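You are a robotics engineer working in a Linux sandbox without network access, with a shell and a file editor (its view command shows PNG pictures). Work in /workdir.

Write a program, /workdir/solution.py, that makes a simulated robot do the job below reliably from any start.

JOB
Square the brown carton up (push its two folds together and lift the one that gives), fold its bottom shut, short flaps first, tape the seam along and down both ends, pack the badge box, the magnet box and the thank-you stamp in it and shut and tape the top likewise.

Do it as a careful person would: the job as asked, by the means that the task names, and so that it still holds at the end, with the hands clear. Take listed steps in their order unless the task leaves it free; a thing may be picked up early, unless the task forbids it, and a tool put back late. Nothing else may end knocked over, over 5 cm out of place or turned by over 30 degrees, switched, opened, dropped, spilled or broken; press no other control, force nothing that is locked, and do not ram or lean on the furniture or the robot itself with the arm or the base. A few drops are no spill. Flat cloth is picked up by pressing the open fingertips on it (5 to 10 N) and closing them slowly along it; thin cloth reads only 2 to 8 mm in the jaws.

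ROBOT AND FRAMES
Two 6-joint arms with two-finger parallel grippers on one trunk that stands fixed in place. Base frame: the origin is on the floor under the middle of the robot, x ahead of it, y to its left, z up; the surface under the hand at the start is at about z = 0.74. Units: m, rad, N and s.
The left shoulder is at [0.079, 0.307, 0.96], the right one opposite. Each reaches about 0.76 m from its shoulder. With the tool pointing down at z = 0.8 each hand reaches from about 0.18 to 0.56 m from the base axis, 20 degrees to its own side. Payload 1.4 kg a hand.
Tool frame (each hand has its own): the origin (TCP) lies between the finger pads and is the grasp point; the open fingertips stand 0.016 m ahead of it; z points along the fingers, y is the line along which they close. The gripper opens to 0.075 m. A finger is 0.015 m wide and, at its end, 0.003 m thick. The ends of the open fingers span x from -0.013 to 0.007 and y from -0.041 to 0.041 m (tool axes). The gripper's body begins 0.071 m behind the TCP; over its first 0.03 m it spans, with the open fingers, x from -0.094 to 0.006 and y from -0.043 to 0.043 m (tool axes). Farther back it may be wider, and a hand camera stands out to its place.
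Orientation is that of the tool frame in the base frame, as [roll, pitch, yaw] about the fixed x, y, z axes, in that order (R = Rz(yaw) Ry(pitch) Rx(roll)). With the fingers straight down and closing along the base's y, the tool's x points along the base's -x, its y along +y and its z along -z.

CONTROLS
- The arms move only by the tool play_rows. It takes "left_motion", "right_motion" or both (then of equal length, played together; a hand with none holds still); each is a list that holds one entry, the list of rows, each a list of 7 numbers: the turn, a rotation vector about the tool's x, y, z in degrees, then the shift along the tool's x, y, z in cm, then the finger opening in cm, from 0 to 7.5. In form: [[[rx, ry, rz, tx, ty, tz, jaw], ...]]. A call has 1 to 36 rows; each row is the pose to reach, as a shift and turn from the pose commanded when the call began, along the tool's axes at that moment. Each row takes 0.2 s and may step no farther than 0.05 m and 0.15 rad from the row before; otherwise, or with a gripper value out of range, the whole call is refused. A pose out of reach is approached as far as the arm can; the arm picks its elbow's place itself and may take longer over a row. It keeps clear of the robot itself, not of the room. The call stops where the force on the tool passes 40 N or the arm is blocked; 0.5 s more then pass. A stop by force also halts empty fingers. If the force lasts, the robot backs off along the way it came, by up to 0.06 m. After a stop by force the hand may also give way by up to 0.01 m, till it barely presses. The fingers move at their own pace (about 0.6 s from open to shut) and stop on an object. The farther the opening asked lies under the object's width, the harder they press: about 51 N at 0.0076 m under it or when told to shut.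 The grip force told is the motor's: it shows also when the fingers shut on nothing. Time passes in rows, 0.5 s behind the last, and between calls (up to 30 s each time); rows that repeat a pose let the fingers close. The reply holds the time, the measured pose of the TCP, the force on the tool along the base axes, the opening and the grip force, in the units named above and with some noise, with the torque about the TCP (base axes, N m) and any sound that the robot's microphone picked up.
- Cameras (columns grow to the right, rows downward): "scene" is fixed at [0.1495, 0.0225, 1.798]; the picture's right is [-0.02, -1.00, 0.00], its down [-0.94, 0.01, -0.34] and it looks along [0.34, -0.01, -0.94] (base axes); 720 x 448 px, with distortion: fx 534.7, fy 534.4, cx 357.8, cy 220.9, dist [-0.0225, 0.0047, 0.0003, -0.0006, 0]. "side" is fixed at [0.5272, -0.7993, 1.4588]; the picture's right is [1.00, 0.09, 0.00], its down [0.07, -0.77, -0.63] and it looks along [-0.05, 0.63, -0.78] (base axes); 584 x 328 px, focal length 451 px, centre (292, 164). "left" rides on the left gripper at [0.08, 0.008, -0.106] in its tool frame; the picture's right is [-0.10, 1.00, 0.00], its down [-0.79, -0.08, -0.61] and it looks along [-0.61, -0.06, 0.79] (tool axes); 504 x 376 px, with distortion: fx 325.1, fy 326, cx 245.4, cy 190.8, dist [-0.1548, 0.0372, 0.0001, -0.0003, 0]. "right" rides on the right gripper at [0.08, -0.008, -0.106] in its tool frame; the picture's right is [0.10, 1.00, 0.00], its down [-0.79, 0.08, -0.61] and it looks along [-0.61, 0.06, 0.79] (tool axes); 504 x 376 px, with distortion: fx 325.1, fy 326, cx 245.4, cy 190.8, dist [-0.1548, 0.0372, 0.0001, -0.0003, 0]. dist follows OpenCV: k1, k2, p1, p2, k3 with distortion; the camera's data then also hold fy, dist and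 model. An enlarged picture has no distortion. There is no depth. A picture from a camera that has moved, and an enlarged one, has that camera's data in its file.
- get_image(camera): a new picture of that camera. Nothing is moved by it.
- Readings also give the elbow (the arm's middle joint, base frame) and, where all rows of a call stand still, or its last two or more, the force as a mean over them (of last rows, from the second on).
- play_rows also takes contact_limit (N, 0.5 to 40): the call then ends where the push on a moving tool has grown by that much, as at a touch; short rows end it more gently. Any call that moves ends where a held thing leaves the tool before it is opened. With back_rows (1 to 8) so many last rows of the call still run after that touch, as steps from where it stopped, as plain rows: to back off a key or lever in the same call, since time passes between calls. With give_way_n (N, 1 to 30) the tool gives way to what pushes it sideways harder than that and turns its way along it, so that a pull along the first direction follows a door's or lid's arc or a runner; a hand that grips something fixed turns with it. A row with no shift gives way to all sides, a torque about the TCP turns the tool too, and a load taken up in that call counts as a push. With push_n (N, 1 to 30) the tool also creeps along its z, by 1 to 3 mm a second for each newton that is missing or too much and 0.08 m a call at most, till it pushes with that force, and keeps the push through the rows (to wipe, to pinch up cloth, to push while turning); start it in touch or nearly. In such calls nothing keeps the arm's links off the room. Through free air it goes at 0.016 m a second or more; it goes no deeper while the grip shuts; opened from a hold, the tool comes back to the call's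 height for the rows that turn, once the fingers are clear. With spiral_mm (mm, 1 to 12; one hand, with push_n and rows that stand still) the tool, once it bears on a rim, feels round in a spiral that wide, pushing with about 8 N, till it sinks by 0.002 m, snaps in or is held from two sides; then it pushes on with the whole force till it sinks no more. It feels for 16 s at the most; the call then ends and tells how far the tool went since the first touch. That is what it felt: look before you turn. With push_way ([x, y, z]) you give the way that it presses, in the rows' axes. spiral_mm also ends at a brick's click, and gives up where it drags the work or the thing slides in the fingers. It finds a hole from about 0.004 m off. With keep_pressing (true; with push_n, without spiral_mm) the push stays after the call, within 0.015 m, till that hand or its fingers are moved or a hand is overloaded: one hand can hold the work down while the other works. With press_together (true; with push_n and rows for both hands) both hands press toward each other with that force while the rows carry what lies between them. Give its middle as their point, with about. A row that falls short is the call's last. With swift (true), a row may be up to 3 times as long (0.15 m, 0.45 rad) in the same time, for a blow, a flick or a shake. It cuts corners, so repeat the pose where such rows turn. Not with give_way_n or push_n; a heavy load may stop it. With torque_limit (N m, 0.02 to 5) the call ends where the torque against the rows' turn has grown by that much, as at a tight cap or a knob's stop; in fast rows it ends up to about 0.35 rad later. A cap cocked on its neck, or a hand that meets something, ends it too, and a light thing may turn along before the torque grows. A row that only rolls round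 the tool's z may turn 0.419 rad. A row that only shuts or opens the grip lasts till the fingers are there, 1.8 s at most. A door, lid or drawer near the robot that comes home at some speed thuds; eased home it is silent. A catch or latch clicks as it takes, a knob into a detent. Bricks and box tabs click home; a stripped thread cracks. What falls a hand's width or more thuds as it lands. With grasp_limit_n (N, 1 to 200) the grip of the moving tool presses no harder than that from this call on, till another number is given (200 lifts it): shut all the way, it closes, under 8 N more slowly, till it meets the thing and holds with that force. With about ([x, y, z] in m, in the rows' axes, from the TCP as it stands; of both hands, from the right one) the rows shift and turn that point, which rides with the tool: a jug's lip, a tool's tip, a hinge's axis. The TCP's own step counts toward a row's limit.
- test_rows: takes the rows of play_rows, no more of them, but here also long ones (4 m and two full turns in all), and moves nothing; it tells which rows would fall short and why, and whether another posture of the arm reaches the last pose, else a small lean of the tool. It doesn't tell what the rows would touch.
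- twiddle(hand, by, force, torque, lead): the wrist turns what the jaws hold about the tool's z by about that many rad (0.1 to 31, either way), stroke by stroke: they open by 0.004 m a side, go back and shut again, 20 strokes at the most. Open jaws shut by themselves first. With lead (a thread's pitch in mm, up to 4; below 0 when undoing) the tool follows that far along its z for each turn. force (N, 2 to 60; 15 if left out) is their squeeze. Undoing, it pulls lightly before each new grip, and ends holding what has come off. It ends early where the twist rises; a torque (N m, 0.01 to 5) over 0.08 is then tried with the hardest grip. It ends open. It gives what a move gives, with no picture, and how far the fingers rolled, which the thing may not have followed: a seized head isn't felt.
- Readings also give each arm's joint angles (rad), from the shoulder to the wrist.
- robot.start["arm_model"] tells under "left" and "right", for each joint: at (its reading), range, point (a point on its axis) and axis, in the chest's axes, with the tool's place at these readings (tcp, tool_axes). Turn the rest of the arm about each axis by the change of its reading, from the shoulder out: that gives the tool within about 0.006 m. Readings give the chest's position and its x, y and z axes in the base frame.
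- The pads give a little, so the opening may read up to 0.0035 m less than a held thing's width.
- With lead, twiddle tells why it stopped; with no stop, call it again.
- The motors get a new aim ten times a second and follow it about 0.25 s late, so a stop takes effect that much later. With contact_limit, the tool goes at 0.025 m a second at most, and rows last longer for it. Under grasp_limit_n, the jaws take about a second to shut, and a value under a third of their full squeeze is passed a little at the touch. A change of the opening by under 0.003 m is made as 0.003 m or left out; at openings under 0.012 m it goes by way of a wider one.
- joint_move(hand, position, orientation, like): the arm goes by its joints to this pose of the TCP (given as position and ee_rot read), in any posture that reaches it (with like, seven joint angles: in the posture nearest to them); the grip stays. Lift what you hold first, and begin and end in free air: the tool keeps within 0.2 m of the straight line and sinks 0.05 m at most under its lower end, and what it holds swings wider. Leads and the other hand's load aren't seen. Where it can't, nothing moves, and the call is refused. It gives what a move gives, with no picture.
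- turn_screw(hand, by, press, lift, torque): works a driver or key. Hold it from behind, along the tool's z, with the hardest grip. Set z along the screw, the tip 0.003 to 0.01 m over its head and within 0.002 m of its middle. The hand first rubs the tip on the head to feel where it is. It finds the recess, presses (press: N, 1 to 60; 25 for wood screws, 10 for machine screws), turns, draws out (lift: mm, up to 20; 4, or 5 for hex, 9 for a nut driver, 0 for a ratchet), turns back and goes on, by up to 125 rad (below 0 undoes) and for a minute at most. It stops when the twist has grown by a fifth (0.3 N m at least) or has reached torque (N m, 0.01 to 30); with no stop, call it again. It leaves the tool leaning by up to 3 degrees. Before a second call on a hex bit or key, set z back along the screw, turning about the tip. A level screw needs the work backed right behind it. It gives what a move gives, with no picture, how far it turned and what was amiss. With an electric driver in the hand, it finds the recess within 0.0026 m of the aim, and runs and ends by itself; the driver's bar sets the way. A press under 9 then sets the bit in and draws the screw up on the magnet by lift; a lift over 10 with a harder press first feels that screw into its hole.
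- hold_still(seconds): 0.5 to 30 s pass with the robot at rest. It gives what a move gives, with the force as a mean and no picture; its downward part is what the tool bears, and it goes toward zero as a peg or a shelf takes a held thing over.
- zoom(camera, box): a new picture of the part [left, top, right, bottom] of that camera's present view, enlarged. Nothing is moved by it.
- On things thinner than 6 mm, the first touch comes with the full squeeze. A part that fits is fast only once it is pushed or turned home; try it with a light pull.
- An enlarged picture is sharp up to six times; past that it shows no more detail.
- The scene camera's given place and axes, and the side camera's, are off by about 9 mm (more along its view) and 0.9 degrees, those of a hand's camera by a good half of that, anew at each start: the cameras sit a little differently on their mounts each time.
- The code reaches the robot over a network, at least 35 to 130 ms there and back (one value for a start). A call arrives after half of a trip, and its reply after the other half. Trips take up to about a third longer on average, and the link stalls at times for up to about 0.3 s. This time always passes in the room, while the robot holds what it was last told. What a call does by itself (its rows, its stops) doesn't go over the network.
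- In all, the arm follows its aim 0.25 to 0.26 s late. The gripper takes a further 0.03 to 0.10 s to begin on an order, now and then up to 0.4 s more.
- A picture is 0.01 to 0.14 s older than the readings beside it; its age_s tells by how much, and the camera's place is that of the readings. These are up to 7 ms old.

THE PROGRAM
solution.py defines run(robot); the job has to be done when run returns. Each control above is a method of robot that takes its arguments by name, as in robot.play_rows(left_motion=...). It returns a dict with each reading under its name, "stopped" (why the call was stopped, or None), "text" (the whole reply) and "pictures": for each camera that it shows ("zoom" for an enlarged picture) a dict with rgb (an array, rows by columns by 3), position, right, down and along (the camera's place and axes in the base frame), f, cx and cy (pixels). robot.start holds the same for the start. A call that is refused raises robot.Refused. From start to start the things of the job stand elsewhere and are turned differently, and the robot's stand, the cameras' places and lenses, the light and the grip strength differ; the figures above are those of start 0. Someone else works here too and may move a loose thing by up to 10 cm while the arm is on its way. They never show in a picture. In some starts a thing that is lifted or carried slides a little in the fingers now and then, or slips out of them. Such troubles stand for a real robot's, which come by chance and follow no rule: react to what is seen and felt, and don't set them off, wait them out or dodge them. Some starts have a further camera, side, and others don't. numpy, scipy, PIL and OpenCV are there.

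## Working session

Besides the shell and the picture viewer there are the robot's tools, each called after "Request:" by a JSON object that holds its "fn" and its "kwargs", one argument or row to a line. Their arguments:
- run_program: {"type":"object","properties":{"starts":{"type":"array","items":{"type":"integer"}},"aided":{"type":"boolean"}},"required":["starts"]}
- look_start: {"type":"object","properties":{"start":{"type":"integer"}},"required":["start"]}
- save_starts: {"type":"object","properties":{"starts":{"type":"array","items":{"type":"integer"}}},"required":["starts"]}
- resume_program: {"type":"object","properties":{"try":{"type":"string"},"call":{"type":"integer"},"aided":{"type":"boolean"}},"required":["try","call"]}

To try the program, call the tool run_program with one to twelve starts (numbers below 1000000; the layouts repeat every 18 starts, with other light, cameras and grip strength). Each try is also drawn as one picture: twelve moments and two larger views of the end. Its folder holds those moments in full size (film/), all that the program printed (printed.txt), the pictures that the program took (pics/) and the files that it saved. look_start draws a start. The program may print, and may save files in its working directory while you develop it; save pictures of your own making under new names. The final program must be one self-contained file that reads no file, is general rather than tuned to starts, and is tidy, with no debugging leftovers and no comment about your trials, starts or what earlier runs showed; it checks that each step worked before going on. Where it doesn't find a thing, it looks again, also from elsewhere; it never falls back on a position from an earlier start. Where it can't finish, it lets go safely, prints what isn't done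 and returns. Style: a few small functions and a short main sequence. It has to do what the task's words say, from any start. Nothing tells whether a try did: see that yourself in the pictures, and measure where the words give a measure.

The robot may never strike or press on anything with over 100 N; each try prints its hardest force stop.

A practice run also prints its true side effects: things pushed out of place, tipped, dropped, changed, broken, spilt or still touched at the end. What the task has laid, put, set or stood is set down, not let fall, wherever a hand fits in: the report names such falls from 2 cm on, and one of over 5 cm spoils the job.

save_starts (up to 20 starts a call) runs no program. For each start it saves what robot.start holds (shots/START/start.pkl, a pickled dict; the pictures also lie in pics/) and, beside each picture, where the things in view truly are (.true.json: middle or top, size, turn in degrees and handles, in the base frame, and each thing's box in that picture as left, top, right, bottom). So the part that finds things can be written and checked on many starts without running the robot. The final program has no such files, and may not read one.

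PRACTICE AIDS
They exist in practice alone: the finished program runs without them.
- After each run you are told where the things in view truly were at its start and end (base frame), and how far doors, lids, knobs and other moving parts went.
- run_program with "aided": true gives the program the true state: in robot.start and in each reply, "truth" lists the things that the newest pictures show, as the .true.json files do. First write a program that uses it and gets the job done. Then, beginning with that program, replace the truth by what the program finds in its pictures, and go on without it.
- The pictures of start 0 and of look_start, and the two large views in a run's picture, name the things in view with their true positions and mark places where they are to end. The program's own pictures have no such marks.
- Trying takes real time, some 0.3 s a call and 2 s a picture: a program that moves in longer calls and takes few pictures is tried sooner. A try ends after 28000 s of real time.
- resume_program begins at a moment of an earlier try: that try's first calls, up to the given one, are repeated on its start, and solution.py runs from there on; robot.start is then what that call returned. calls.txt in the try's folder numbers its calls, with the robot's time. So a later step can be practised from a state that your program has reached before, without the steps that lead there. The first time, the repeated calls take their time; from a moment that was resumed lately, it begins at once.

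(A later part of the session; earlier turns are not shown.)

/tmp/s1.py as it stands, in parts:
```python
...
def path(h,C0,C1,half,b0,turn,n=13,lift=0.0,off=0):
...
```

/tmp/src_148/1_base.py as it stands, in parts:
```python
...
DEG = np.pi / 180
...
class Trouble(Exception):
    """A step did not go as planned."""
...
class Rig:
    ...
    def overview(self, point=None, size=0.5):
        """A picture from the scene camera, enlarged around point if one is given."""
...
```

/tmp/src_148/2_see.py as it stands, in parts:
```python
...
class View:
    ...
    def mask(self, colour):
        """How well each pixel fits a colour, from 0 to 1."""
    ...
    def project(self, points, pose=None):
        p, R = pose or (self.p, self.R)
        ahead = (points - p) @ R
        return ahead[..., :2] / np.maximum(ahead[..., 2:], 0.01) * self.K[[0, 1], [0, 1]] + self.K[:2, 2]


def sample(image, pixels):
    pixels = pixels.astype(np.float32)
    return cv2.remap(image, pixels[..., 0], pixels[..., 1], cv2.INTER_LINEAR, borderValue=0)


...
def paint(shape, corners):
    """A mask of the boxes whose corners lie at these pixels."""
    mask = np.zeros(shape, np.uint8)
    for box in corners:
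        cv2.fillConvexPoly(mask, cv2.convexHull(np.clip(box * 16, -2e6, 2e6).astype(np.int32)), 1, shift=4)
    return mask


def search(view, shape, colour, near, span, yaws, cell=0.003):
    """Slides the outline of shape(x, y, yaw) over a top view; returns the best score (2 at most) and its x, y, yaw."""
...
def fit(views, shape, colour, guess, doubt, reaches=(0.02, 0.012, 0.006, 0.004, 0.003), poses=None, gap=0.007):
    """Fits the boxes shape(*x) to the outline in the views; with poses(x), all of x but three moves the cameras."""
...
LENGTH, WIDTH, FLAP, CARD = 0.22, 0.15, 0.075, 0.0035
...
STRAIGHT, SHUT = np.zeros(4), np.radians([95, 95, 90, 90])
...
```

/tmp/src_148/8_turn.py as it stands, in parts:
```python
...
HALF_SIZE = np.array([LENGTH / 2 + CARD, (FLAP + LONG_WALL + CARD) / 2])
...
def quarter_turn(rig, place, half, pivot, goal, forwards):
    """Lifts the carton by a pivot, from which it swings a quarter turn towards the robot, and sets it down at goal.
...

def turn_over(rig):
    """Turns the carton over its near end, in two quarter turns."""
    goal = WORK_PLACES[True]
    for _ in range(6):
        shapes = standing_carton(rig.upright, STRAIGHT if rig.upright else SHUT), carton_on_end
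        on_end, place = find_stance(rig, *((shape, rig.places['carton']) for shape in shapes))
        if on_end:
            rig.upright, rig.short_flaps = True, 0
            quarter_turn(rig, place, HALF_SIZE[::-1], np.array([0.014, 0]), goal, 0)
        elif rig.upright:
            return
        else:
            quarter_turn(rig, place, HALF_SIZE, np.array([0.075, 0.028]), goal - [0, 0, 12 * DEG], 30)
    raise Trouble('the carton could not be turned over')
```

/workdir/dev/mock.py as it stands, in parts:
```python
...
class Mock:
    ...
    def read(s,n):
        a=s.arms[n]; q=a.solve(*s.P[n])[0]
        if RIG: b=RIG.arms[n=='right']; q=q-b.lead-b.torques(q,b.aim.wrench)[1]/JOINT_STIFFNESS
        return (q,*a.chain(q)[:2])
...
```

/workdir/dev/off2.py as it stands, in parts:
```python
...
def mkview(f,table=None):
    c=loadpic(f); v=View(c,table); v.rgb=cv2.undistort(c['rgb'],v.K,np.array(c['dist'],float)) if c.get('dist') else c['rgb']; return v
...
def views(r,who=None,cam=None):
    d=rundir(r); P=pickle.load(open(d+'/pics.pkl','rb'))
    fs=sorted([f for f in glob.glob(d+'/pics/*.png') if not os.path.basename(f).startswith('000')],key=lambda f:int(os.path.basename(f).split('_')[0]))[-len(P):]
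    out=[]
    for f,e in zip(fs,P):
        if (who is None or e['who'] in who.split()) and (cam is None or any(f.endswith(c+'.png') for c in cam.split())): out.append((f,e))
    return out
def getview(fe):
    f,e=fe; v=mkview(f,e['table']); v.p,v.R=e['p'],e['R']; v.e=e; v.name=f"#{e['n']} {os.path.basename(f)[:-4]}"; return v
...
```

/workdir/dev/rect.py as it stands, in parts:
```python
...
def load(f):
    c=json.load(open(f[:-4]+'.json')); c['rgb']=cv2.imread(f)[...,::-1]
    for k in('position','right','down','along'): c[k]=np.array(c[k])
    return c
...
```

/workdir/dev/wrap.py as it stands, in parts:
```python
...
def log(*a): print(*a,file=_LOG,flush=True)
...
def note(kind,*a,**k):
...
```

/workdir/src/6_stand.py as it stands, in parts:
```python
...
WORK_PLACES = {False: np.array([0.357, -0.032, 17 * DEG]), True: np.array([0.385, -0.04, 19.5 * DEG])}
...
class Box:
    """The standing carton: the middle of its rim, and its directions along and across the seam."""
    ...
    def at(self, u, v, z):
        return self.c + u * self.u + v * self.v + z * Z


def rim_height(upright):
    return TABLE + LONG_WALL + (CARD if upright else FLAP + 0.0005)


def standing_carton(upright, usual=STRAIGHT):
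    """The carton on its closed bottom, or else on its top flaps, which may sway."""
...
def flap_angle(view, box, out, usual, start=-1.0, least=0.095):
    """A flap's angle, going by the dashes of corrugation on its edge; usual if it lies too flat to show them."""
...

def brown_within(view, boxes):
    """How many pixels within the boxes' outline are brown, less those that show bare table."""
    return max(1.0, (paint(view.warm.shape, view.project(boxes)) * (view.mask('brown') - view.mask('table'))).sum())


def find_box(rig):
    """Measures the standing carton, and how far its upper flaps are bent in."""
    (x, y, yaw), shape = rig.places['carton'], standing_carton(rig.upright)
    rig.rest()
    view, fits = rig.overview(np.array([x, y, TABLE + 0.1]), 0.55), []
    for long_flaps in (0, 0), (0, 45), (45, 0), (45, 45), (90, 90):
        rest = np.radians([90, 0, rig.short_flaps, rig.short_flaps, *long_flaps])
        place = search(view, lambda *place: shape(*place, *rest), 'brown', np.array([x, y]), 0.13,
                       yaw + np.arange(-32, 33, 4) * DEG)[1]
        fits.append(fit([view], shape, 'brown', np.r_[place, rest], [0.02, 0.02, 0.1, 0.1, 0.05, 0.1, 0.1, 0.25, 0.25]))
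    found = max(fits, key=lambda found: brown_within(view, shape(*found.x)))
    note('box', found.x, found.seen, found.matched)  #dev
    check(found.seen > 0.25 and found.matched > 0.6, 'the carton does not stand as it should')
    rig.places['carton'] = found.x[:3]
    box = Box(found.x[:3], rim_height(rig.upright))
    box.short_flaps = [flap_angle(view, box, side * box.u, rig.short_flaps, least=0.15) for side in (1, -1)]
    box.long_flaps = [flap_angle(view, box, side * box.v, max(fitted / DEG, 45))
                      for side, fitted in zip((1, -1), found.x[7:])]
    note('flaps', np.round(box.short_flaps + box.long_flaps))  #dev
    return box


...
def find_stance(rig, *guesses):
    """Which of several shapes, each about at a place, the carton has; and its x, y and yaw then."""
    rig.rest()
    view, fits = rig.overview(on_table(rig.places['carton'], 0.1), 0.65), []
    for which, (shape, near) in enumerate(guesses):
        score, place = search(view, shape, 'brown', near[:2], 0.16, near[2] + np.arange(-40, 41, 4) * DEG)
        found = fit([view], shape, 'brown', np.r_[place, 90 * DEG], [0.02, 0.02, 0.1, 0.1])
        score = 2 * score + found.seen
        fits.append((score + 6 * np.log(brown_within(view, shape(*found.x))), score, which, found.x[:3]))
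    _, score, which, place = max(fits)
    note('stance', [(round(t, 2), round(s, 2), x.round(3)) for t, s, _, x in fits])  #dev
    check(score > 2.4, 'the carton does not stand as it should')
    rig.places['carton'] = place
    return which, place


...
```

View /workdir/v/m.png

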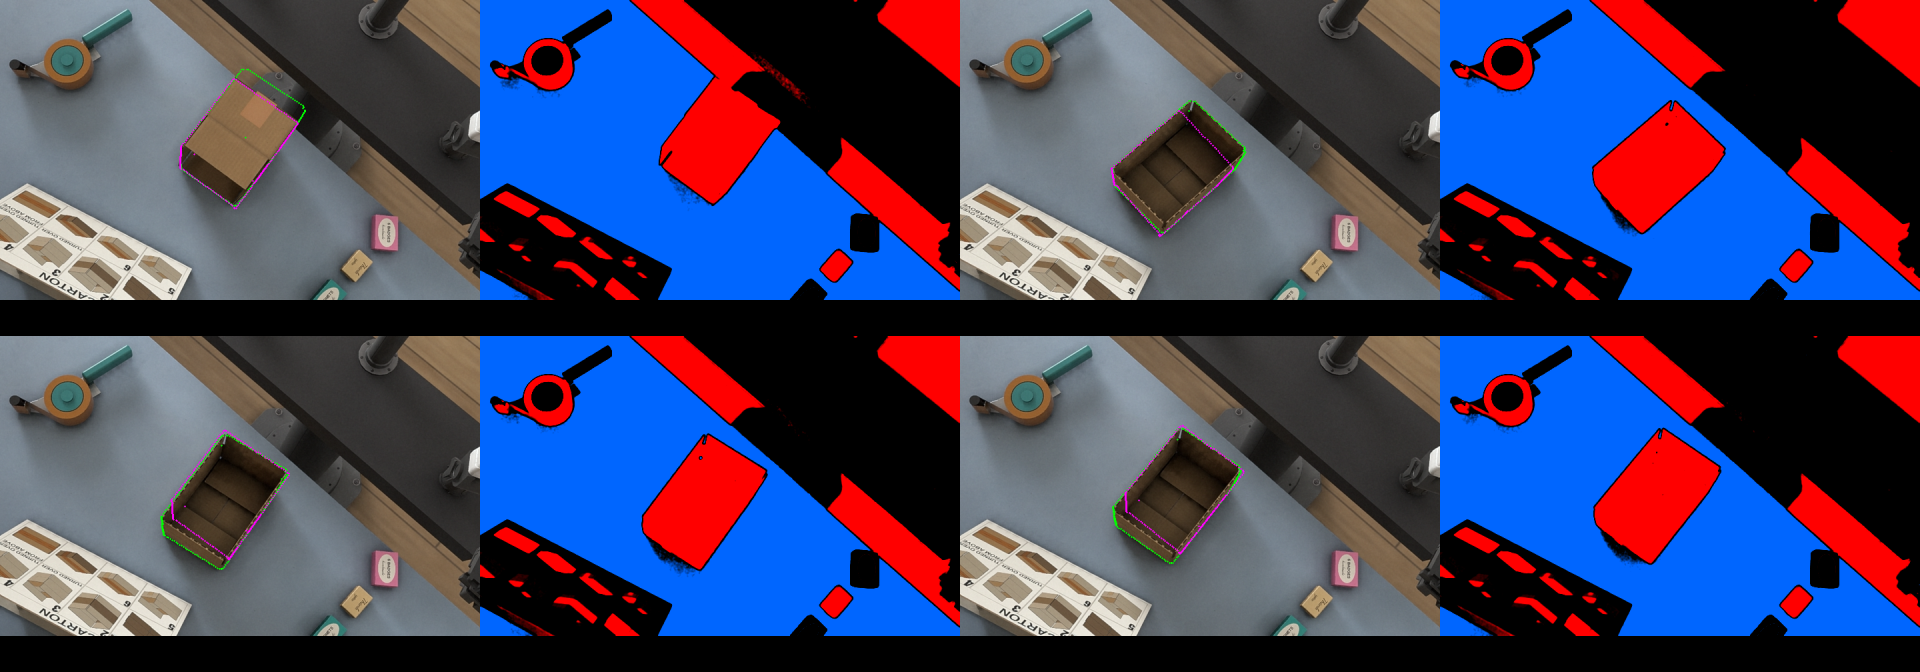

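```bash
cd /workdir && nproc && cat > /tmp/a3.py <<'E'
exec(open('dev/off2.py').read())
import re
from multiprocessing import Pool
cv2.setNumThreads(1)
def dashes(view, box, out, start=-1.0):
    along, hinge, half, most = (box.u, WIDTH / 2, 0.1, 30) if abs(out @ box.v) > 0.5 else (box.v, LENGTH / 2, 0.068, 30)
    angles, steps = np.arange(-25, most)[:, None, None] * DEG, np.arange(start * half, half, 0.001)[:, None]
    pixels = view.project(box.c + steps * along + (hinge - FLAP * np.sin(angles)) * out + FLAP * np.cos(angles) * Z)
    light, card = np.log(sample(view.light, pixels) + 1), cv2.blur(sample(view.mask('brown'), pixels), (19, 1)) > 0.5
    d = np.median(cv2.dilate(card * np.abs(light - cv2.blur(light, (19, 1))), np.ones((5, 1))), 1)
    return float(d.max())
def measure(v,near,up):
    out={}
    br,tb=v.mask('brown'),v.mask('table')
    for name,shape in (('A',standing_carton(False,SHUT)),('B',carton_on_end),('C',standing_carton(True))):
        score, place = search(v, shape, 'brown', near[:2], 0.16, near[2] + np.arange(-40, 41, 4) * DEG)
        found = fit([v], shape, 'brown', np.r_[place, 90 * DEG], [0.02, 0.02, 0.1, 0.1])
        P=paint(br.shape,v.project(shape(*found.x)))
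        box=Box(found.x[:3],rim_height(True))
        u,w=np.meshgrid(np.arange(-0.09,0.09,0.004),np.arange(-0.06,0.06,0.004))
        top=sample(v.light,v.project(box.at(u[...,None],w[...,None],FLAP)))
        out[name]=dict(score=score,seen=found.seen,matched=found.matched,x=found.x,area=float(P.sum()),brown=float((P*br).sum()),table=float((P*tb).sum()),
            dash=[dashes(v,box,o) for o in (box.v,-box.v,box.u,-box.u)],top=np.percentile(top,[10,50,90]),tab=float(np.median(v.light[tb>0.9])))
    return out
def job(d):
    if d.endswith('png'):
        v=mkview(d,mkview(os.path.dirname(d)+'/003_scene.png').table); n=int(os.path.basename(d)[:3])
        return [(d,'A' if n==357 else 'B' if n==367 else 'C',measure(v,WORK_PLACES[n>357]-[0,0,12*DEG*(n>357)],0))]
    try: V=views(d[5:8]+':'+d.split('start')[1],'find_stance')
    except Exception as e: return []
    L=open(d+'/log.txt').read().split('\n'); step=None; recs=[]
    for l in L:
        if l.startswith('== '): step=l.split()[1]
        if l.startswith('  stance'): recs.append(step)
    if len(recs)!=len(V): return []
    V=[fe for s,fe in zip(recs,V) if s=='turn_over']
    if len(V)!=3: return []
    return [(fe[0],s,measure(getview(fe),near,0)) for fe,s,near in zip(V,'ABC',(WORK_PLACES[False],WORK_PLACES[True]-[0,0,12*DEG],WORK_PLACES[True]))]
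D=[f[:-8] for f in sorted(glob.glob('runs/1[0-4]*/log.txt')) if '  stance' in open(f).read()]
D+=['runs/148_start123/pics/%s_zoom.png'%n for n in '357 367 376 388 398 408 436'.split()]
with Pool(4) as p: R=sum(p.map(job,D,1),[])
pickle.dump(R,open('/tmp/stance.pkl','wb')); print(len(R))
E
time python3 /tmp/a3.py; cat > /tmp/a4.py <<'E'
import pickle,numpy as np
np.set_printoptions(precision=2,suppress=True,linewidth=200)
R=pickle.load(open('/tmp/stance.pkl','rb'))
def tot(m,k,j=6): return 2*m['score']+m['seen']+j*np.log(max(1,m['brown']-m['table']-k*(m['area']-m['brown']-m['table'])))
for j in (0,3,6):
  for k in (0,0.5,1,2):
    M=[]
    for f,s,o in R:
        a,b=tot(o['A' if s!='C' else 'C'],k,j),tot(o['B'],k,j); M.append((round(b-a if s=='B' else a-b,2),s,f[5:18]))
    print(j,k,sorted(M)[:6])
for s0 in 'AC':
    d=np.array([o['C']['dash'] for f,s,o in R if s==s0]); print(s0,len(d),'second best of 4',np.percentile(np.sort(d,1)[:,-2],[0,2,10,50,90,98,100]),'long max',np.percentile(d[:,:2].max(1),[0,2,50,98,100]),'mean',np.percentile(d.mean(1),[0,2,50,98,100]))
    t=np.array([o['C']['top'][1]/o['C']['tab'] for f,s,o in R if s==s0]); print('  top/table',np.percentile(t,[0,2,50,98,100]))
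E
python3 /tmp/a4.py
```

```text
2
196
0 0 [(np.float64(-0.14), 'C', '148_start123/'), (np.float64(-0.1), 'C', '148_start123/'), (np.float64(-0.02), 'A', '148_start123/'), (np.float64(-0.01), 'C', '148_start123/'), (np.float64(0.15), 'C', 'dir/runs/126_'), (np.float64(0.3), 'B', 'dir/runs/107_')]
0 0.5 [(np.float64(-0.14), 'C', '148_start123/'), (np.float64(-0.1), 'C', '148_start123/'), (np.float64(-0.02), 'A', '148_start123/'), (np.float64(-0.01), 'C', '148_start123/'), (np.float64(0.15), 'C', 'dir/runs/126_'), (np.float64(0.3), 'B', 'dir/runs/107_')]
0 1 [(np.float64(-0.14), 'C', '148_start123/'), (np.float64(-0.1), 'C', '148_start123/'), (np.float64(-0.02), 'A', '148_start123/'), (np.float64(-0.01), 'C', '148_start123/'), (np.float64(0.15), 'C', 'dir/runs/126_'), (np.float64(0.3), 'B', 'dir/runs/107_')]
0 2 [(np.float64(-0.14), 'C', '148_start123/'), (np.float64(-0.1), 'C', '148_start123/'), (np.float64(-0.02), 'A', '148_start123/'), (np.float64(-0.01), 'C', '148_start123/'), (np.float64(0.15), 'C', 'dir/runs/126_'), (np.float64(0.3), 'B', 'dir/runs/107_')]
3 0 [(np.float64(0.27), 'C', '148_start123/'), (np.float64(0.31), 'C', '148_start123/'), (np.float64(0.35), 'B', 'dir/runs/107_'), (np.float64(0.36), 'A', '148_start123/'), (np.float64(0.36), 'B', '148_start123/'), (np.float64(0.42), 'C', 'dir/runs/126_')]
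3 0.5 [(np.float64(0.28), 'C', '148_start123/'), (np.float64(0.31), 'C', '148_start123/'), (np.float64(0.38), 'A', '148_start123/'), (np.float64(0.42), 'C', '148_start123/'), (np.float64(0.42), 'C', 'dir/runs/126_'), (np.float64(0.5), 'B', '148_start123/')]
3 1 [(np.float64(0.28), 'C', '148_start123/'), (np.float64(0.3), 'C', '148_start123/'), (np.float64(0.4), 'A', '148_start123/'), (np.float64(0.42), 'C', '148_start123/'), (np.float64(0.42), 'C', 'dir/runs/126_'), (np.float64(0.51), 'C', 'dir/runs/147_')]
3 2 [(np.float64(0.28), 'C', '148_start123/'), (np.float64(0.3), 'C', '148_start123/'), (np.float64(0.41), 'C', 'dir/runs/126_'), (np.float64(0.42), 'C', '148_start123/'), (np.float64(0.44), 'A', '148_start123/'), (np.float64(0.47), 'C', 'dir/runs/147_')]
6 0 [(np.float64(0.2), 'B', '148_start123/'), (np.float64(0.39), 'B', 'dir/runs/107_'), (np.float64(0.6), 'B', 'dir/runs/126_'), (np.float64(0.69), 'C', '148_start123/'), (np.float64(0.69), 'C', 'dir/runs/126_'), (np.float64(0.72), 'C', '148_start123/')]
6 0.5 [(np.float64(0.47), 'B', '148_start123/'), (np.float64(0.69), 'C', '148_start123/'), (np.float64(0.69), 'C', 'dir/runs/126_'), (np.float64(0.71), 'B', 'dir/runs/107_'), (np.float64(0.72), 'C', '148_start123/'), (np.float64(0.75), 'C', 'dir/runs/147_')]
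6 1 [(np.float64(0.68), 'C', 'dir/runs/126_'), (np.float64(0.69), 'C', '148_start123/'), (np.float64(0.71), 'C', '148_start123/'), (np.float64(0.72), 'C', 'dir/runs/147_'), (np.float64(0.77), 'B', '148_start123/'), (np.float64(0.83), 'A', '148_start123/')]
6 2 [(np.float64(0.64), 'C', 'dir/runs/147_'), (np.float64(0.66), 'C', 'dir/runs/126_'), (np.float64(0.7), 'C', '148_start123/'), (np.float64(0.7), 'C', '148_start123/'), (np.float64(0.85), 'C', '148_start123/'), (np.float64(0.91), 'A', '148_start123/')]
A 64 second best of 4 [0.01 0.02 0.02 0.03 0.04 0.06 0.06] long max [0.01 0.01 0.02 0.02 0.03] mean [0.02 0.02 0.02 0.04 0.05]
  top/table [0.78 0.78 0.81 0.91 0.95]
C 68 second best of 4 [0.16 0.18 0.19 0.23 0.27 0.29 0.3 ] long max [0.16 0.18 0.23 0.28 0.29] mean [0.16 0.17 0.22 0.27 0.28]
  top/table [0.29 0.3  0.42 0.46 0.47]
real	0m33.169s
user	1m3.221s
sys	0m2.130s
```

```bash
cd /workdir && cat > /tmp/a4.py <<'E'
import pickle,numpy as np
np.set_printoptions(precision=2,suppress=True,linewidth=200)
R=pickle.load(open('/tmp/stance.pkl','rb'))
def tot(m,k=1,j=6): return float(2*m['score']+m['seen']+j*np.log(max(1,2*m['brown']-m['area'])))
for use in 'AC':
    M=[]
    for f,s,o in R:
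        a,b=tot(o[use]),tot(o['B']); M.append((round(b-a if s=='B' else a-b,2),s))
    print(use,sorted(M)[:8])
for s0 in 'ABC':
    d=np.array([o['C']['dash'] for f,s,o in R if s==s0]); print(s0,'long max',np.percentile(d[:,:2].max(1),[0,2,50,98,100]),'long min',np.percentile(d[:,:2].min(1),[0,2,50,98,100]))
print(np.abs([(o['A']['x']-o['C']['x'])*[1000,1000,57,57] for f,s,o in R if s=='A']).max(0))
print(sorted(round(float(2*o[s if s=='B' else 'C']['score']+o[s if s=='B' else 'C']['seen']),2) for f,s,o in R)[:5])
E
python3 /tmp/a4.py
cat > /tmp/a5.py <<'E'
exec(open('dev/off2.py').read())
import re
from multiprocessing import Pool
cv2.setNumThreads(1)
def job(d):
    try: V=views(d[5:8]+':'+d.split('start')[1],'find_box','zoom')
    except Exception as e: return []
    L=open(d+'/log.txt').read().split('\n'); step=None; recs=[]
    for i,l in enumerate(L):
        if l.startswith('== '): step=l.split()[1]
        if l.endswith('zoom find_box') and i+1<len(L): recs.append((step,L[i+1]))
    if len(recs)!=len(V): return []
    out=[]; sf=0; last=None
    for (step,l),fe in zip(recs,V):
        m=re.match(r'  box \[(\S+) (\S+)\] \[([^\]]*)\]',l)
        if not m: continue
        x,y=int(m[1])/1000,int(m[2])/1000; a=[int(t) for t in m[3].split()]; yaw=a[0]*DEG; sf=95 if a[3]>45 else 0
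        up=step in('pack','fold_short_flaps2','fold_long_flaps2','tape2'); shape=standing_carton(up); view=getview(fe); fits=[]
        for long_flaps in (0, 0), (0, 45), (45, 0), (45, 45), (90, 90):
            rest = np.radians([90, 0, sf, sf, *long_flaps])
            place = search(view, lambda *place: shape(*place, *rest), 'brown', np.array([x, y]), 0.05, yaw + np.arange(-8, 9, 4) * DEG)[1]
            fits.append(fit([view], shape, 'brown', np.r_[place, rest], [0.02, 0.02, 0.1, 0.1, 0.05, 0.1, 0.1, 0.25, 0.25]))
        P=[paint(view.warm.shape, view.project(shape(*f.x))) for f in fits]; br=view.mask('brown'); tb=view.mask('table')
        i,j=np.argmax([(p*(br-tb)).sum() for p in P]),np.argmax([(p*(2*br-1)).sum() for p in P])
        dx=(fits[i].x-fits[j].x)[:3]*[1000,1000,1/DEG]
        out.append((round(float(np.abs(dx).max()),1),d[5:],step,np.round(fits[i].x*([1000]*2+[1/DEG]*7)).astype(int).tolist(),np.round(fits[j].x*([1000]*2+[1/DEG]*7)).astype(int).tolist(),l.split('true')[-1]))
    return out
D=[f[:-8] for f in sorted(glob.glob('runs/147*/log.txt')+glob.glob('runs/126*/log.txt'))]
with Pool(2) as p: R=sum(p.map(job,D,1),[])
print(len(R),sum(r[0]>1 for r in R))
for r in sorted(R,reverse=True)[:10]: print(r)
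E
time python3 /tmp/a5.py
```

```text
A [(0.6, 'C'), (0.63, 'C'), (0.67, 'C'), (0.76, 'C'), (0.77, 'B'), (0.83, 'A'), (0.84, 'C'), (0.91, 'B')]
C [(0.64, 'B'), (0.68, 'C'), (0.69, 'A'), (0.69, 'C'), (0.71, 'C'), (0.72, 'C'), (0.78, 'B'), (0.82, 'A')]
A long max [0.01 0.01 0.02 0.02 0.03] long min [0.01 0.01 0.01 0.02 0.02]
B long max [0.01 0.02 0.03 0.05 0.08] long min [0.01 0.01 0.02 0.04 0.04]
C long max [0.16 0.18 0.23 0.28 0.29] long min [0.1  0.1  0.19 0.25 0.26]
[6.53 1.7  1.51 6.19]
[3.02, 3.1, 3.14, 3.29, 3.29]
0 0
real	0m0.465s
user	0m0.655s
sys	0m0.075s
```

```bash
cd /workdir && grep -m3 -A1 "find_box" runs/147_start102/log.txt; grep -c "zoom find_box" runs/147_start102/log.txt; python3 - <<'E'
exec(open('dev/off2.py').read())
print(len(views('147:102','find_box','zoom')))
E
```

```text
#140 pic scene find_box
  box [362 -26] [17 86 0 1 0 1 -4] 0.87 0.96 true C[362 -24 866] el-90 az17 W86 B0/0/0/-4 T0/0/1/0
--
#152 pic scene find_box
  box [358 -29] [19 87 -1 94 95 0 -4] 0.85 0.97 true C[358 -27 866] el-90 az19 W87 B107/107/-1/-5 T0/0/0/1
--
#153 pic scene find_box
  box [358 -29] [19 87 0 95 95 0 -4] 0.86 0.98 true C[358 -27 866] el-90 az19 W87 B107/107/-1/-5 T0/0/0/1
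0
30
```

```bash
cd /workdir && sed -i "s/zoom find_box/scene find_box/" /tmp/a5.py && time python3 /tmp/a5.py
```

```text
586 11
(9.5, '147_start111', 'fold_short_flaps', [353, -19, 21, 90, 0, 94, 95, 40, -14], [356, -29, 21, 88, 2, 94, 95, 0, -6], ' C[356 -27 866] el-90 az21 W87 B103/103/-2/-6 T0/0/1/1')
(8.4, '147_start111', 'fold_long_flaps', [353, -19, 21, 90, 0, 94, 95, 40, -14], [356, -28, 21, 88, 0, 94, 95, 1, -7], ' C[356 -27 866] el-90 az21 W87 B103/103/-2/-6 T0/0/1/1')
(4.9, '147_start111', 'pack', [397, -39, 19, 92, 0, 1, 1, 1, 2], [395, -34, 19, 93, 0, 0, 1, 40, -2], ' C[397 -37 792] el90 az19 W87 B92/91/90/90 T0/1/1/2')
(2.3, '126_start71', 'pack', [389, -35, 20, 93, 0, 2, 0, -1, 2], [387, -33, 21, 92, 0, 3, 0, 39, 0], ' C[388 -33 792] el90 az20 W87 B94/91/90/90 T0/1/-1/0')
(2.1, '126_start71', 'pack', [389, -35, 20, 93, 0, 3, 0, -1, 1], [387, -33, 21, 92, 0, 3, 0, 39, 0], ' C[388 -33 792] el90 az20 W87 B94/91/90/90 T0/1/-1/0')
(2.0, '126_start71', 'fold_short_flaps2', [389, -34, 21, 93, 0, 3, 0, -1, 1], [387, -32, 21, 92, 0, 3, 0, 39, 0], ' C[387 -33 792] el90 az20 W87 B94/90/90/90 T0/1/-1/0')
(1.7, '126_start72', 'pack', [398, -35, 19, 93, 0, 4, -1, 1, 2], [397, -33, 19, 92, 0, 3, 0, 39, 1], ' C[398 -33 792] el90 az19 W87 B97/98/90/90 T0/1/0/1')
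(1.6, '126_start71', 'pack', [389, -39, 19, 93, 0, 2, 0, 0, 2], [388, -37, 19, 92, 0, 3, 0, 40, 1], ' C[388 -37 792] el90 az19 W87 B96/95/90/90 T0/1/0/1')
(1.3, '126_start72', 'pack', [386, -40, 20, 93, 0, 4, 0, 0, 2], [385, -39, 20, 92, 0, 3, -1, 39, 1], ' C[386 -39 792] el90 az19 W87 B97/98/90/90 T0/1/0/1')
(1.2, '147_start103', 'tape', [350, -29, 16, 87, 0, 95, 95, 53, 52], [351, -28, 16, 88, 0, 95, 95, 90, 89], ' C[351 -28 866] el-90 az16 W87 B99/99/90/91 T0/0/0/1')
real	1m7.619s
user	2m7.907s
sys	0m0.607s
```

```bash
cd /workdir && for s in 114 119; do python3 - <<E
L=[l.split() for l in open('runs/148_start$s/calls.txt')]
print(len(L)); print(' '.join(f"{l[0]}:{l[1]}{l[3][0]}" for l in L[395:470]))
E
done; ls runs/148_start114/film; grep -h "TROUBLE.*held thing" runs/1[0-4]*/log.txt | cut -c1-70 | sort | uniq -c | sort -rn | head -20; for f in $(grep -l "TROUBLE tape.*held thing" runs/1[0-4]*/log.txt); do grep -H "left the tool" $f | grep -v TROUBLE | grep "right hand" | cut -c1-150; done | head -50
```

```text
615
396:631.4p 397:633.9p 398:637.3p 399:637.4z 400:641.7p 401:643.0p 402:647.4p 403:649.4p 404:651.2p 405:652.9p 406:654.5p 407:656.1p 408:660.3p 409:660.4z 410:660.8z 411:665.7p 412:667.1p 413:668.4p 414:669.8p 415:671.2p 416:672.4p 417:673.5p 418:674.7p 419:676.0p 420:678.1p 421:682.7p 422:682.8z 423:686.5p 424:687.9p 425:689.3p 426:690.7p 427:691.8p 428:693.0p 429:694.2p 430:695.3p 431:696.5p 432:698.5p 433:701.9p 434:701.9z 435:702.4z 436:705.4p 437:705.4g 438:707.1p 439:708.4p 440:710.2p 441:712.6p 442:714.5p 443:714.6z 444:718.8p 445:720.1p 446:721.1p 447:722.3p 448:725.4p 449:727.4p 450:728.8p 451:730.1p 452:731.5p 453:731.6z 454:736.2p 455:736.2z 456:738.8p 457:739.6j 458:740.4j 459:741.6p 460:742.9p 461:744.3p 462:745.7p 463:747.5p 464:749.1j 465:750.8j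 466:750.9z 467:751.3g 468:754.9p 469:755.0g 470:755.1g
610
396:624.3p 397:625.1j 398:625.9j 399:627.6p 400:629.4p 401:631.0p 402:633.0p 403:637.3p 404:637.4z 405:637.8z 406:643.1p 407:644.5p 408:645.9p 409:647.2p 410:648.4p 411:649.6p 412:650.8p 413:651.9p 414:653.1p 415:655.3p 416:660.5p 417:660.5z 418:664.5p 419:665.9p 420:667.3p 421:668.6p 422:669.8p 423:671.0p 424:672.2p 425:673.4p 426:674.5p 427:676.5p 428:680.1p 429:680.2z 430:680.6z 431:683.4p 432:683.5g 433:685.1p 434:686.1p 435:687.0p 436:688.4p 437:690.2p 438:692.6p 439:694.4p 440:694.4z 441:698.8p 442:700.1p 443:703.3p 444:705.3p 445:706.7p 446:708.0p 447:709.4p 448:709.5z 449:713.5p 450:713.6z 451:716.4p 452:717.2j 453:718.0j 454:719.1p 455:720.5p 456:721.9p 457:723.3p 458:725.2p 459:726.9j 460:728.5j 461:728.6z 462:729.0g 463:732.6p 464:732.7g 465:732.8g 466:735.0p 467:735.0g 468:735.1g 469:737.1p 470:737.1g
00_0s.png
01_92s.png
02_339s.png
03_649s.png
04_765s.png
05_805s.png
06_864s.png
07_875s.png
08_905s.png
09_915s.png
10_948s.png
11_976s.png
      5   TROUBLE tape stopped in row 9 (right hand): the held thing left the 
      5   TROUBLE pack stopped in row 4 (left hand): the held thing left the t
      4   TROUBLE tape stopped in row 8 (right hand): the held thing left the 
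      4   TROUBLE tape stopped in row 6 (right hand): the held thing left the 
      2   TROUBLE tape stopped in row 7 (right hand): the held thing left the 
      2   TROUBLE pack stopped in row 3 (left hand): the held thing left the t
      1   TROUBLE tape stopped in row 5 (right hand): the held thing left the 
      1   TROUBLE tape stopped in row 4 (right hand): the held thing left the 
      1   TROUBLE tape stopped in row 10 (right hand): the held thing left the
      1   TROUBLE rg stopped in row 6 (right hand): the held thing left the to
      1   TROUBLE rg stopped in row 19 (right hand): the held thing left the t
      1   TROUBLE regun stopped in row 14 (right hand): the held thing left th
      1   TROUBLE regun stopped in row 12 (right hand): the held thing left th
      1   TROUBLE pack stopped in row 6 (left hand): the held thing left the t
      1   TROUBLE pack stopped in row 5 (left hand): the held thing left the t
      1   TROUBLE pack stopped in row 2 (left hand): the held thing left the t
      1   TROUBLE pack stopped in row 13 (left hand): the held thing left the 
      1   TROUBLE pack stopped in row 1 (left hand): the held thing left the t
      1   TROUBLE drop stopped in row 7 (right hand): the held thing left the 
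      1   TROUBLE clear_table stopped in row 8 (left hand): the held thing lef
runs/105_start20/log.txt:#159 243s fold_short_flaps |l[456 12 873] e[8 10 -14]3d F[1 0 0] g12 |r[255 -66 881] e[-14 -9 -6]4d F[0 0 0] g12 C[356 -28 86
runs/105_start20/log.txt:#163 248s fold_short_flaps |l[457 13 872] e[0 0 0]0d F[0 0 -1] g13 |r[254 -66 881] e[0 1 0]0d F[-1 0 0] g12 C[356 -28 867] el
runs/105_start20/log.txt:#388 621s fold_short_flaps |l[486 4 813] e[11 5 -3]3d F[2 0 0] g14 |r[285 -76 811] e[-14 -7 -5]4d F[0 1 1] g12 C[387 -36 792]
runs/105_start20/log.txt:#428 686s __init__ |r[445 -536 882] e[17 -9 -22]5d F[0 0 -1] g0 q[-39 24 100 31 61 -48] dq[0 2 4 -11 -1 0] sent[-39 19 93 41 
runs/109_start38/log.txt:#144 221s fold_short_flaps |l[455 10 878] e[5 6 -9]2d F[0 0 0] g13 |r[259 -62 882] e[-12 -6 -5]4d F[-2 -1 2] g12 C[357 -26 86
runs/109_start38/log.txt:#193 299s __init__ |r[433 -534 841] e[14 -10 -63]4d F[0 0 -1] g0 q[-39 24 108 22 62 -47] dq[0 6 9 -19 -1 0] sent[-39 16 97 40
runs/109_start38/log.txt:#409 661s fold_short_flaps |l[483 5 806] e[8 6 -9]2d F[1 0 0] g14 |r[289 -72 813] e[-10 -3 -2]3d F[-1 0 1] g13 C[386 -37 793]
runs/109_start46/log.txt:#162 246s fold_short_flaps |l[451 16 875] e[-1 1 0]0d F[2 -1 0] g12 |r[252 -70 882] e[-1 1 0]0d F[-2 -1 0] g12 C[353 -28 866]
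runs/109_start46/log.txt:#213 324s rest C[358 -37 866] el-90 az17 W87 B99/99/45/45 T0/0/1/1 stopped:stopped in row 4 (right hand): the held thing left
runs/115_start59/log.txt:#176 286s fold_short_flaps |l[457 18 881] e[9 13 -6]4d F[1 0 0] g14 |r[260 -66 880] e[-9 -11 -8]4d F[-1 0 1] g12 C[361 -23 86
runs/115_start59/log.txt:#229 371s __init__ |r[507 -678 940] e[-3 19 49]12d F[2 -2 0] g0 q[-47 59 26 66 55 -62] dq[0 -13 15 -14 -2 0] sent[-48 57 25 6
runs/116_start59/log.txt:#227 368s __init__ |r[512 -687 880] e[25 -19 -29]5d F[0 0 0] g0 q[-46 57 43 50 60 -61] dq[0 5 0 -9 -1 1] sent[-47 49 41 58 59
runs/116_start59/log.txt:#255 412s __init__ |r[505 -717 871] e[27 -24 -32]5d F[0 -1 0] g0 q[-48 58 44 45 62 -63] dq[0 6 -2 -9 -1 0] sent[-49 48 44 53 
runs/116_start59/log.txt:#282 456s __init__ |r[498 -728 890] e[19 -18 -24]5d F[1 -2 0] g0 q[-50 58 40 49 61 -67] dq[0 3 3 -10 -1 1] sent[-50 52 35 57 
runs/126_start72/log.txt:#454 741s __init__ |r[471 -551 927] e[18 -11 21]6d F[0 0 -1] g0 C[384 -43 792] el90 az19 W87 B90/90/90/90 T96/92/42/45 stoppe
runs/126_start75/log.txt:#201 321s rest C[351 -25 866] el-90 az18 W87 B96/95/42/45 T0/0/0/1 stopped:stopped in row 6 (right hand): the held thing left
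runs/126_start75/log.txt:#422 681s fold_short_flaps |l[481 3 803] e[7 7 -13]2d F[1 0 -1] g12 |r[287 -76 813] e[-11 -4 -3]3d F[-1 0 1] g12 C[382 -38 79
runs/128_start84/log.txt:#190 312s __init__ |r[421 -530 859] e[9 -4 -46]3d F[1 0 -2] g0 q[-42 26 99 36 56 -62] dq[0 3 8 -14 -1 0] sent[-42 21 89 49 55
runs/128_start84/log.txt:#442 734s fold_short_flaps |l[480 0 808] e[6 6 -7]2d F[0 0 0] g13 |r[285 -81 813] e[-14 -6 -3]4d F[0 0 1] g12 C[383 -42 792] 
runs/133_start100/log.txt:#143 214s fold_short_flaps |l[454 14 876] e[5 9 -12]3d F[0 0 0] g14 |r[254 -67 883] e[-17 -11 -4]5d F[-1 0 1] g12 C[354 -28 
runs/133_start100/log.txt:#205 313s measure |l[327 -60 934] e[-2 -7 12]3d F[1 0 5] g75 |r[297 -296 983] e[-13 -31 27]43d F[1 0 0] g0 q[-27 4 106 76 50
runs/133_start99/log.txt:#143 216s fold_short_flaps |l[461 19 875] e[15 17 -12]5d F[-1 -1 -1] g12 |r[258 -67 883] e[-8 -9 -5]4d F[2 0 0] g13 C[358 -23
runs/133_start99/log.txt:#144 217s fold_short_flaps |l[461 20 875] e[0 0 0]0d F[0 0 0] g11 |r[262 -64 883] e[-4 -7 -4]3d F[0 0 1] g14 C[359 -23 866] e
runs/133_start99/log.txt:#147 221s fold_short_flaps |l[462 19 875] e[2 0 0]1d F[0 0 0] g12 |r[260 -64 883] e[-1 1 0]0d F[-1 0 0] g12 C[360 -21 866] el
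runs/133_start99/log.txt:#378 598s fold_short_flaps |l[485 4 803] e[9 9 -12]3d F[0 0 -2] g12 |r[282 -77 813] e[-16 -6 -3]4d F[-1 -1 1] g12 C[385 -39 7
runs/133_start99/log.txt:#382 603s fold_short_flaps |l[486 3 803] e[1 -2 0]0d F[2 0 -2] g12 |r[280 -76 812] e[-1 2 0]1d F[-1 0 1] g12 C[385 -40 792] e
runs/133_start99/log.txt:#421 666s __init__ |r[434 -542 900] e[12 -3 -4]4d F[0 -1 -1] g0 C[385 -40 792] el90 az19 W87 B97/90/90/90 T99/99/41/45 stoppe
runs/133_start99/log.txt:#458 723s __init__ |r[449 -560 857] e[11 -4 -49]4d F[0 -1 -1] g0 q[-42 34 87 40 56 -65] dq[0 2 9 -15 -1 0] sent[-42 29 76 55 
runs/133_start99/log.txt:#494 779s __init__ |r[454 -580 925] e[11 -1 18]4d F[-1 -1 0] g0 C[385 -40 792] el90 az19 W87 B97/90/90/90 T99/99/41/45 stoppe
runs/147_start103/log.txt:#177 275s fold_short_flaps |l[452 14 874] e[0 1 0]0d F[2 -1 1] g12 |r[252 -66 883] e[0 1 0]0d F[0 -1 1] g12 C[351 -24 866] e
runs/147_start103/log.txt:#300 464s put_back |r[445 -505 805] e[15 -3 18]5d F[0 1 1] g0 C[350 -27 866] el-90 az16 W87 B99/99/90/91 T0/0/1/0 stopped:st
runs/147_start103/log.txt:#381 592s __init__ |r[443 -505 856] e[12 -3 -49]3d F[0 0 -2] g0 q[-39 27 97 37 53 -68] dq[0 3 8 -14 -1 0] sent[-39 21 87 51 
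runs/147_start103/log.txt:#638 991s fold_short_flaps |l[479 3 803] e[6 8 -12]3d F[2 0 -2] g12 |r[281 -79 812] e[-16 -7 -3]4d F[0 0 1] g12 C[381 -40 79
runs/147_start103/log.txt:#642 996s fold_short_flaps |l[478 3 802] e[-1 -1 0]1d F[1 0 0] g14 |r[278 -79 813] e[-2 0 1]1d F[-2 0 0] g12 C[379 -40 792] 
runs/147_start110/log.txt:#149 241s fold_short_flaps |l[455 15 878] e[5 7 -9]2d F[0 1 1] g13 |r[257 -63 883] e[-15 -9 -4]4d F[-1 1 0] g12 C[355 -25 86
runs/147_start110/log.txt:#282 449s put_back |r[410 -487 963] e[-6 34 55]2d F[-1 1 -1] g0 q[-35 10 97 48 64 -41] dq[4 -9 -1 6 2 6] sent[-39 18 96 39 5
runs/147_start110/log.txt:#379 649s __init__ |r[378 -494 913] e[7 6 9]3d F[0 0 -1] g0 C[357 -37 866] el-90 az17 W87 B99/100/90/91 T0/0/0/1 stopped:sto
runs/147_start110/log.txt:#586 1004s fold_short_flaps |l[488 1 805] e[9 8 -11]3d F[0 -1 -2] g11 |r[289 -79 812] e[-14 -5 -3]4d F[-1 -1 2] g12 C[389 -4
```

```bash
cd /workdir && cat > /tmp/e1.py <<'E'
def sub(p,a,b):
    s=open(p).read(); assert s.count(a)==1,(p,a,s.count(a)); open(p,'w').write(s.replace(a,b))
p='src/6_stand.py'
sub(p,'''def brown_within(view, boxes):
    """How many pixels within the boxes' outline are brown, less those that show bare table."""
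    return max(1.0, (paint(view.warm.shape, view.project(boxes)) * (view.mask('brown') - view.mask('table'))).sum())
''','''def brown_within(view, boxes, against):
    """How many pixels within the boxes' outline are brown, less those that the mask against has."""
    return max(1.0, (paint(view.warm.shape, view.project(boxes)) * (view.mask('brown') - against)).sum())
''')
sub(p,"brown_within(view, shape(*found.x)))\n    note('box'","brown_within(view, shape(*found.x), view.mask('table')))\n    note('box'")
sub(p,'''        score = 2 * score + found.seen
        fits.append((score + 6 * np.log(brown_within(view, shape(*found.x))), score, which, found.x[:3]))
''','''        score, brown = 2 * score + found.seen, brown_within(view, shape(*found.x), 1 - view.mask('brown'))
        fits.append((score + 6 * np.log(brown), score, which, found.x[:3]))
''')
p='src/8_turn.py'
s=open(p).read(); s=s[:s.index('def turn_over')]+'''def stands_open(rig, place):
    """Whether the standing carton shows a long flap's edge at its top."""
    box = Box(place, rim_height(True))
    view = rig.overview(box.c, 0.55)
    return any(flap_angle(view, box, side * box.v, 90, least=0.11) < 40 for side in (1, -1))


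def turn_over(rig):
    """Turns the carton over its near end, in two quarter turns."""
    goal, shapes = WORK_PLACES[True], (standing_carton(True), carton_on_end)
    for _ in range(6):
        on_end, place = find_stance(rig, *((shape, rig.places['carton']) for shape in shapes))
        if on_end:
            quarter_turn(rig, place, HALF_SIZE[::-1], np.array([0.014, 0]), goal, 0)
        elif stands_open(rig, place):
            rig.upright, rig.short_flaps = True, 0
            return
        else:
            quarter_turn(rig, place, HALF_SIZE, np.array([0.075, 0.028]), goal - [0, 0, 12 * DEG], 30)
    raise Trouble('the carton could not be turned over')
'''
open(p,'w').write(s)
E
python3 /tmp/e1.py && cat > /tmp/a6.py <<'E'
exec(open('dev/off2.py').read())
R=pickle.load(open('/tmp/stance.pkl','rb')); bad=0; n=0
cache={}
for f,s,o in R:
    d=os.path.dirname(os.path.dirname(f))
    if os.path.exists(d+'/pics.pkl'):
        b=os.path.basename(d); V=cache.setdefault(d,None) or dict(views(b[:3]+':'+b.split('start')[1],'find_stance')); cache[d]=V; v=getview((f,V[f]))
    else: v=mkview(f,mkview(d+'/pics/003_scene.png').table)
    box=Box(o['C']['x'][:3],rim_height(True)); a=[flap_angle(v,box,side*box.v,90,least=0.11) for side in (1,-1)]
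    n+=1
    if (min(a)<40)!=(s=='C'): bad+=1; print(f,s,a)
print(n,bad)
# the lying / standing decision with the new measure
M=[]
for d in [f[:-8] for f in sorted(glob.glob('runs/1[2-4]*/log.txt')) if '  stance' in open(f).read()]:
    try: V=views(d[5:8]+':'+d.split('start')[1],'find_stance')
    except Exception: continue
    step=None; recs=[]
    for l in open(d+'/log.txt'):
        if l.startswith('== '): step=l.split()[1]
        if l.startswith('  stance'): recs.append((step,l))
    if len(recs)!=len(V): continue
    import re
    for (step,l),fe in zip(recs,V):
        if step!='stand': continue
        m=re.findall(r'\(([-\d.]+), (?:np.float64\()?([-\d.]+)\)?, array\(\[([^\]]*)\]\)',l.replace('np.float64(','').replace('), ',', ',0)) or re.findall(r'([\d.]+)\), (?:np.float64\()?([\d.]+)\)?, array\(\[([^\]]*)\]',l)
        if len(m)!=2: continue
        v=getview(fe); xs=[np.array([float(t) for t in c.split(',')]) for a,b,c in m]
        new=[float(b)+6*np.log(brown_within(v,sh(*x,87*DEG),1-v.mask('brown'))) for (a,b,c),x,sh in zip(m,xs,(lying_carton,standing_carton(False)))]
        w=int(float(m[1][0])>float(m[0][0])); M.append(round(float(new[w]-new[1-w]),2))
print(len(M),sorted(M)[:6])
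E
python3 /tmp/a6.py; grep -m2 stance runs/147_start102/log.txt; ./mk.py -u calibrate
```

```text
196 0
0 []
#129 pic scene find_stance
  stance [(4.8, array([0.394, 0.004, 0.025, 1.544]), 0.98, 0.99), (1.74, array([ 0.384,  0.061, -0.017,  1.614]), 0.15, 1.0)]
```

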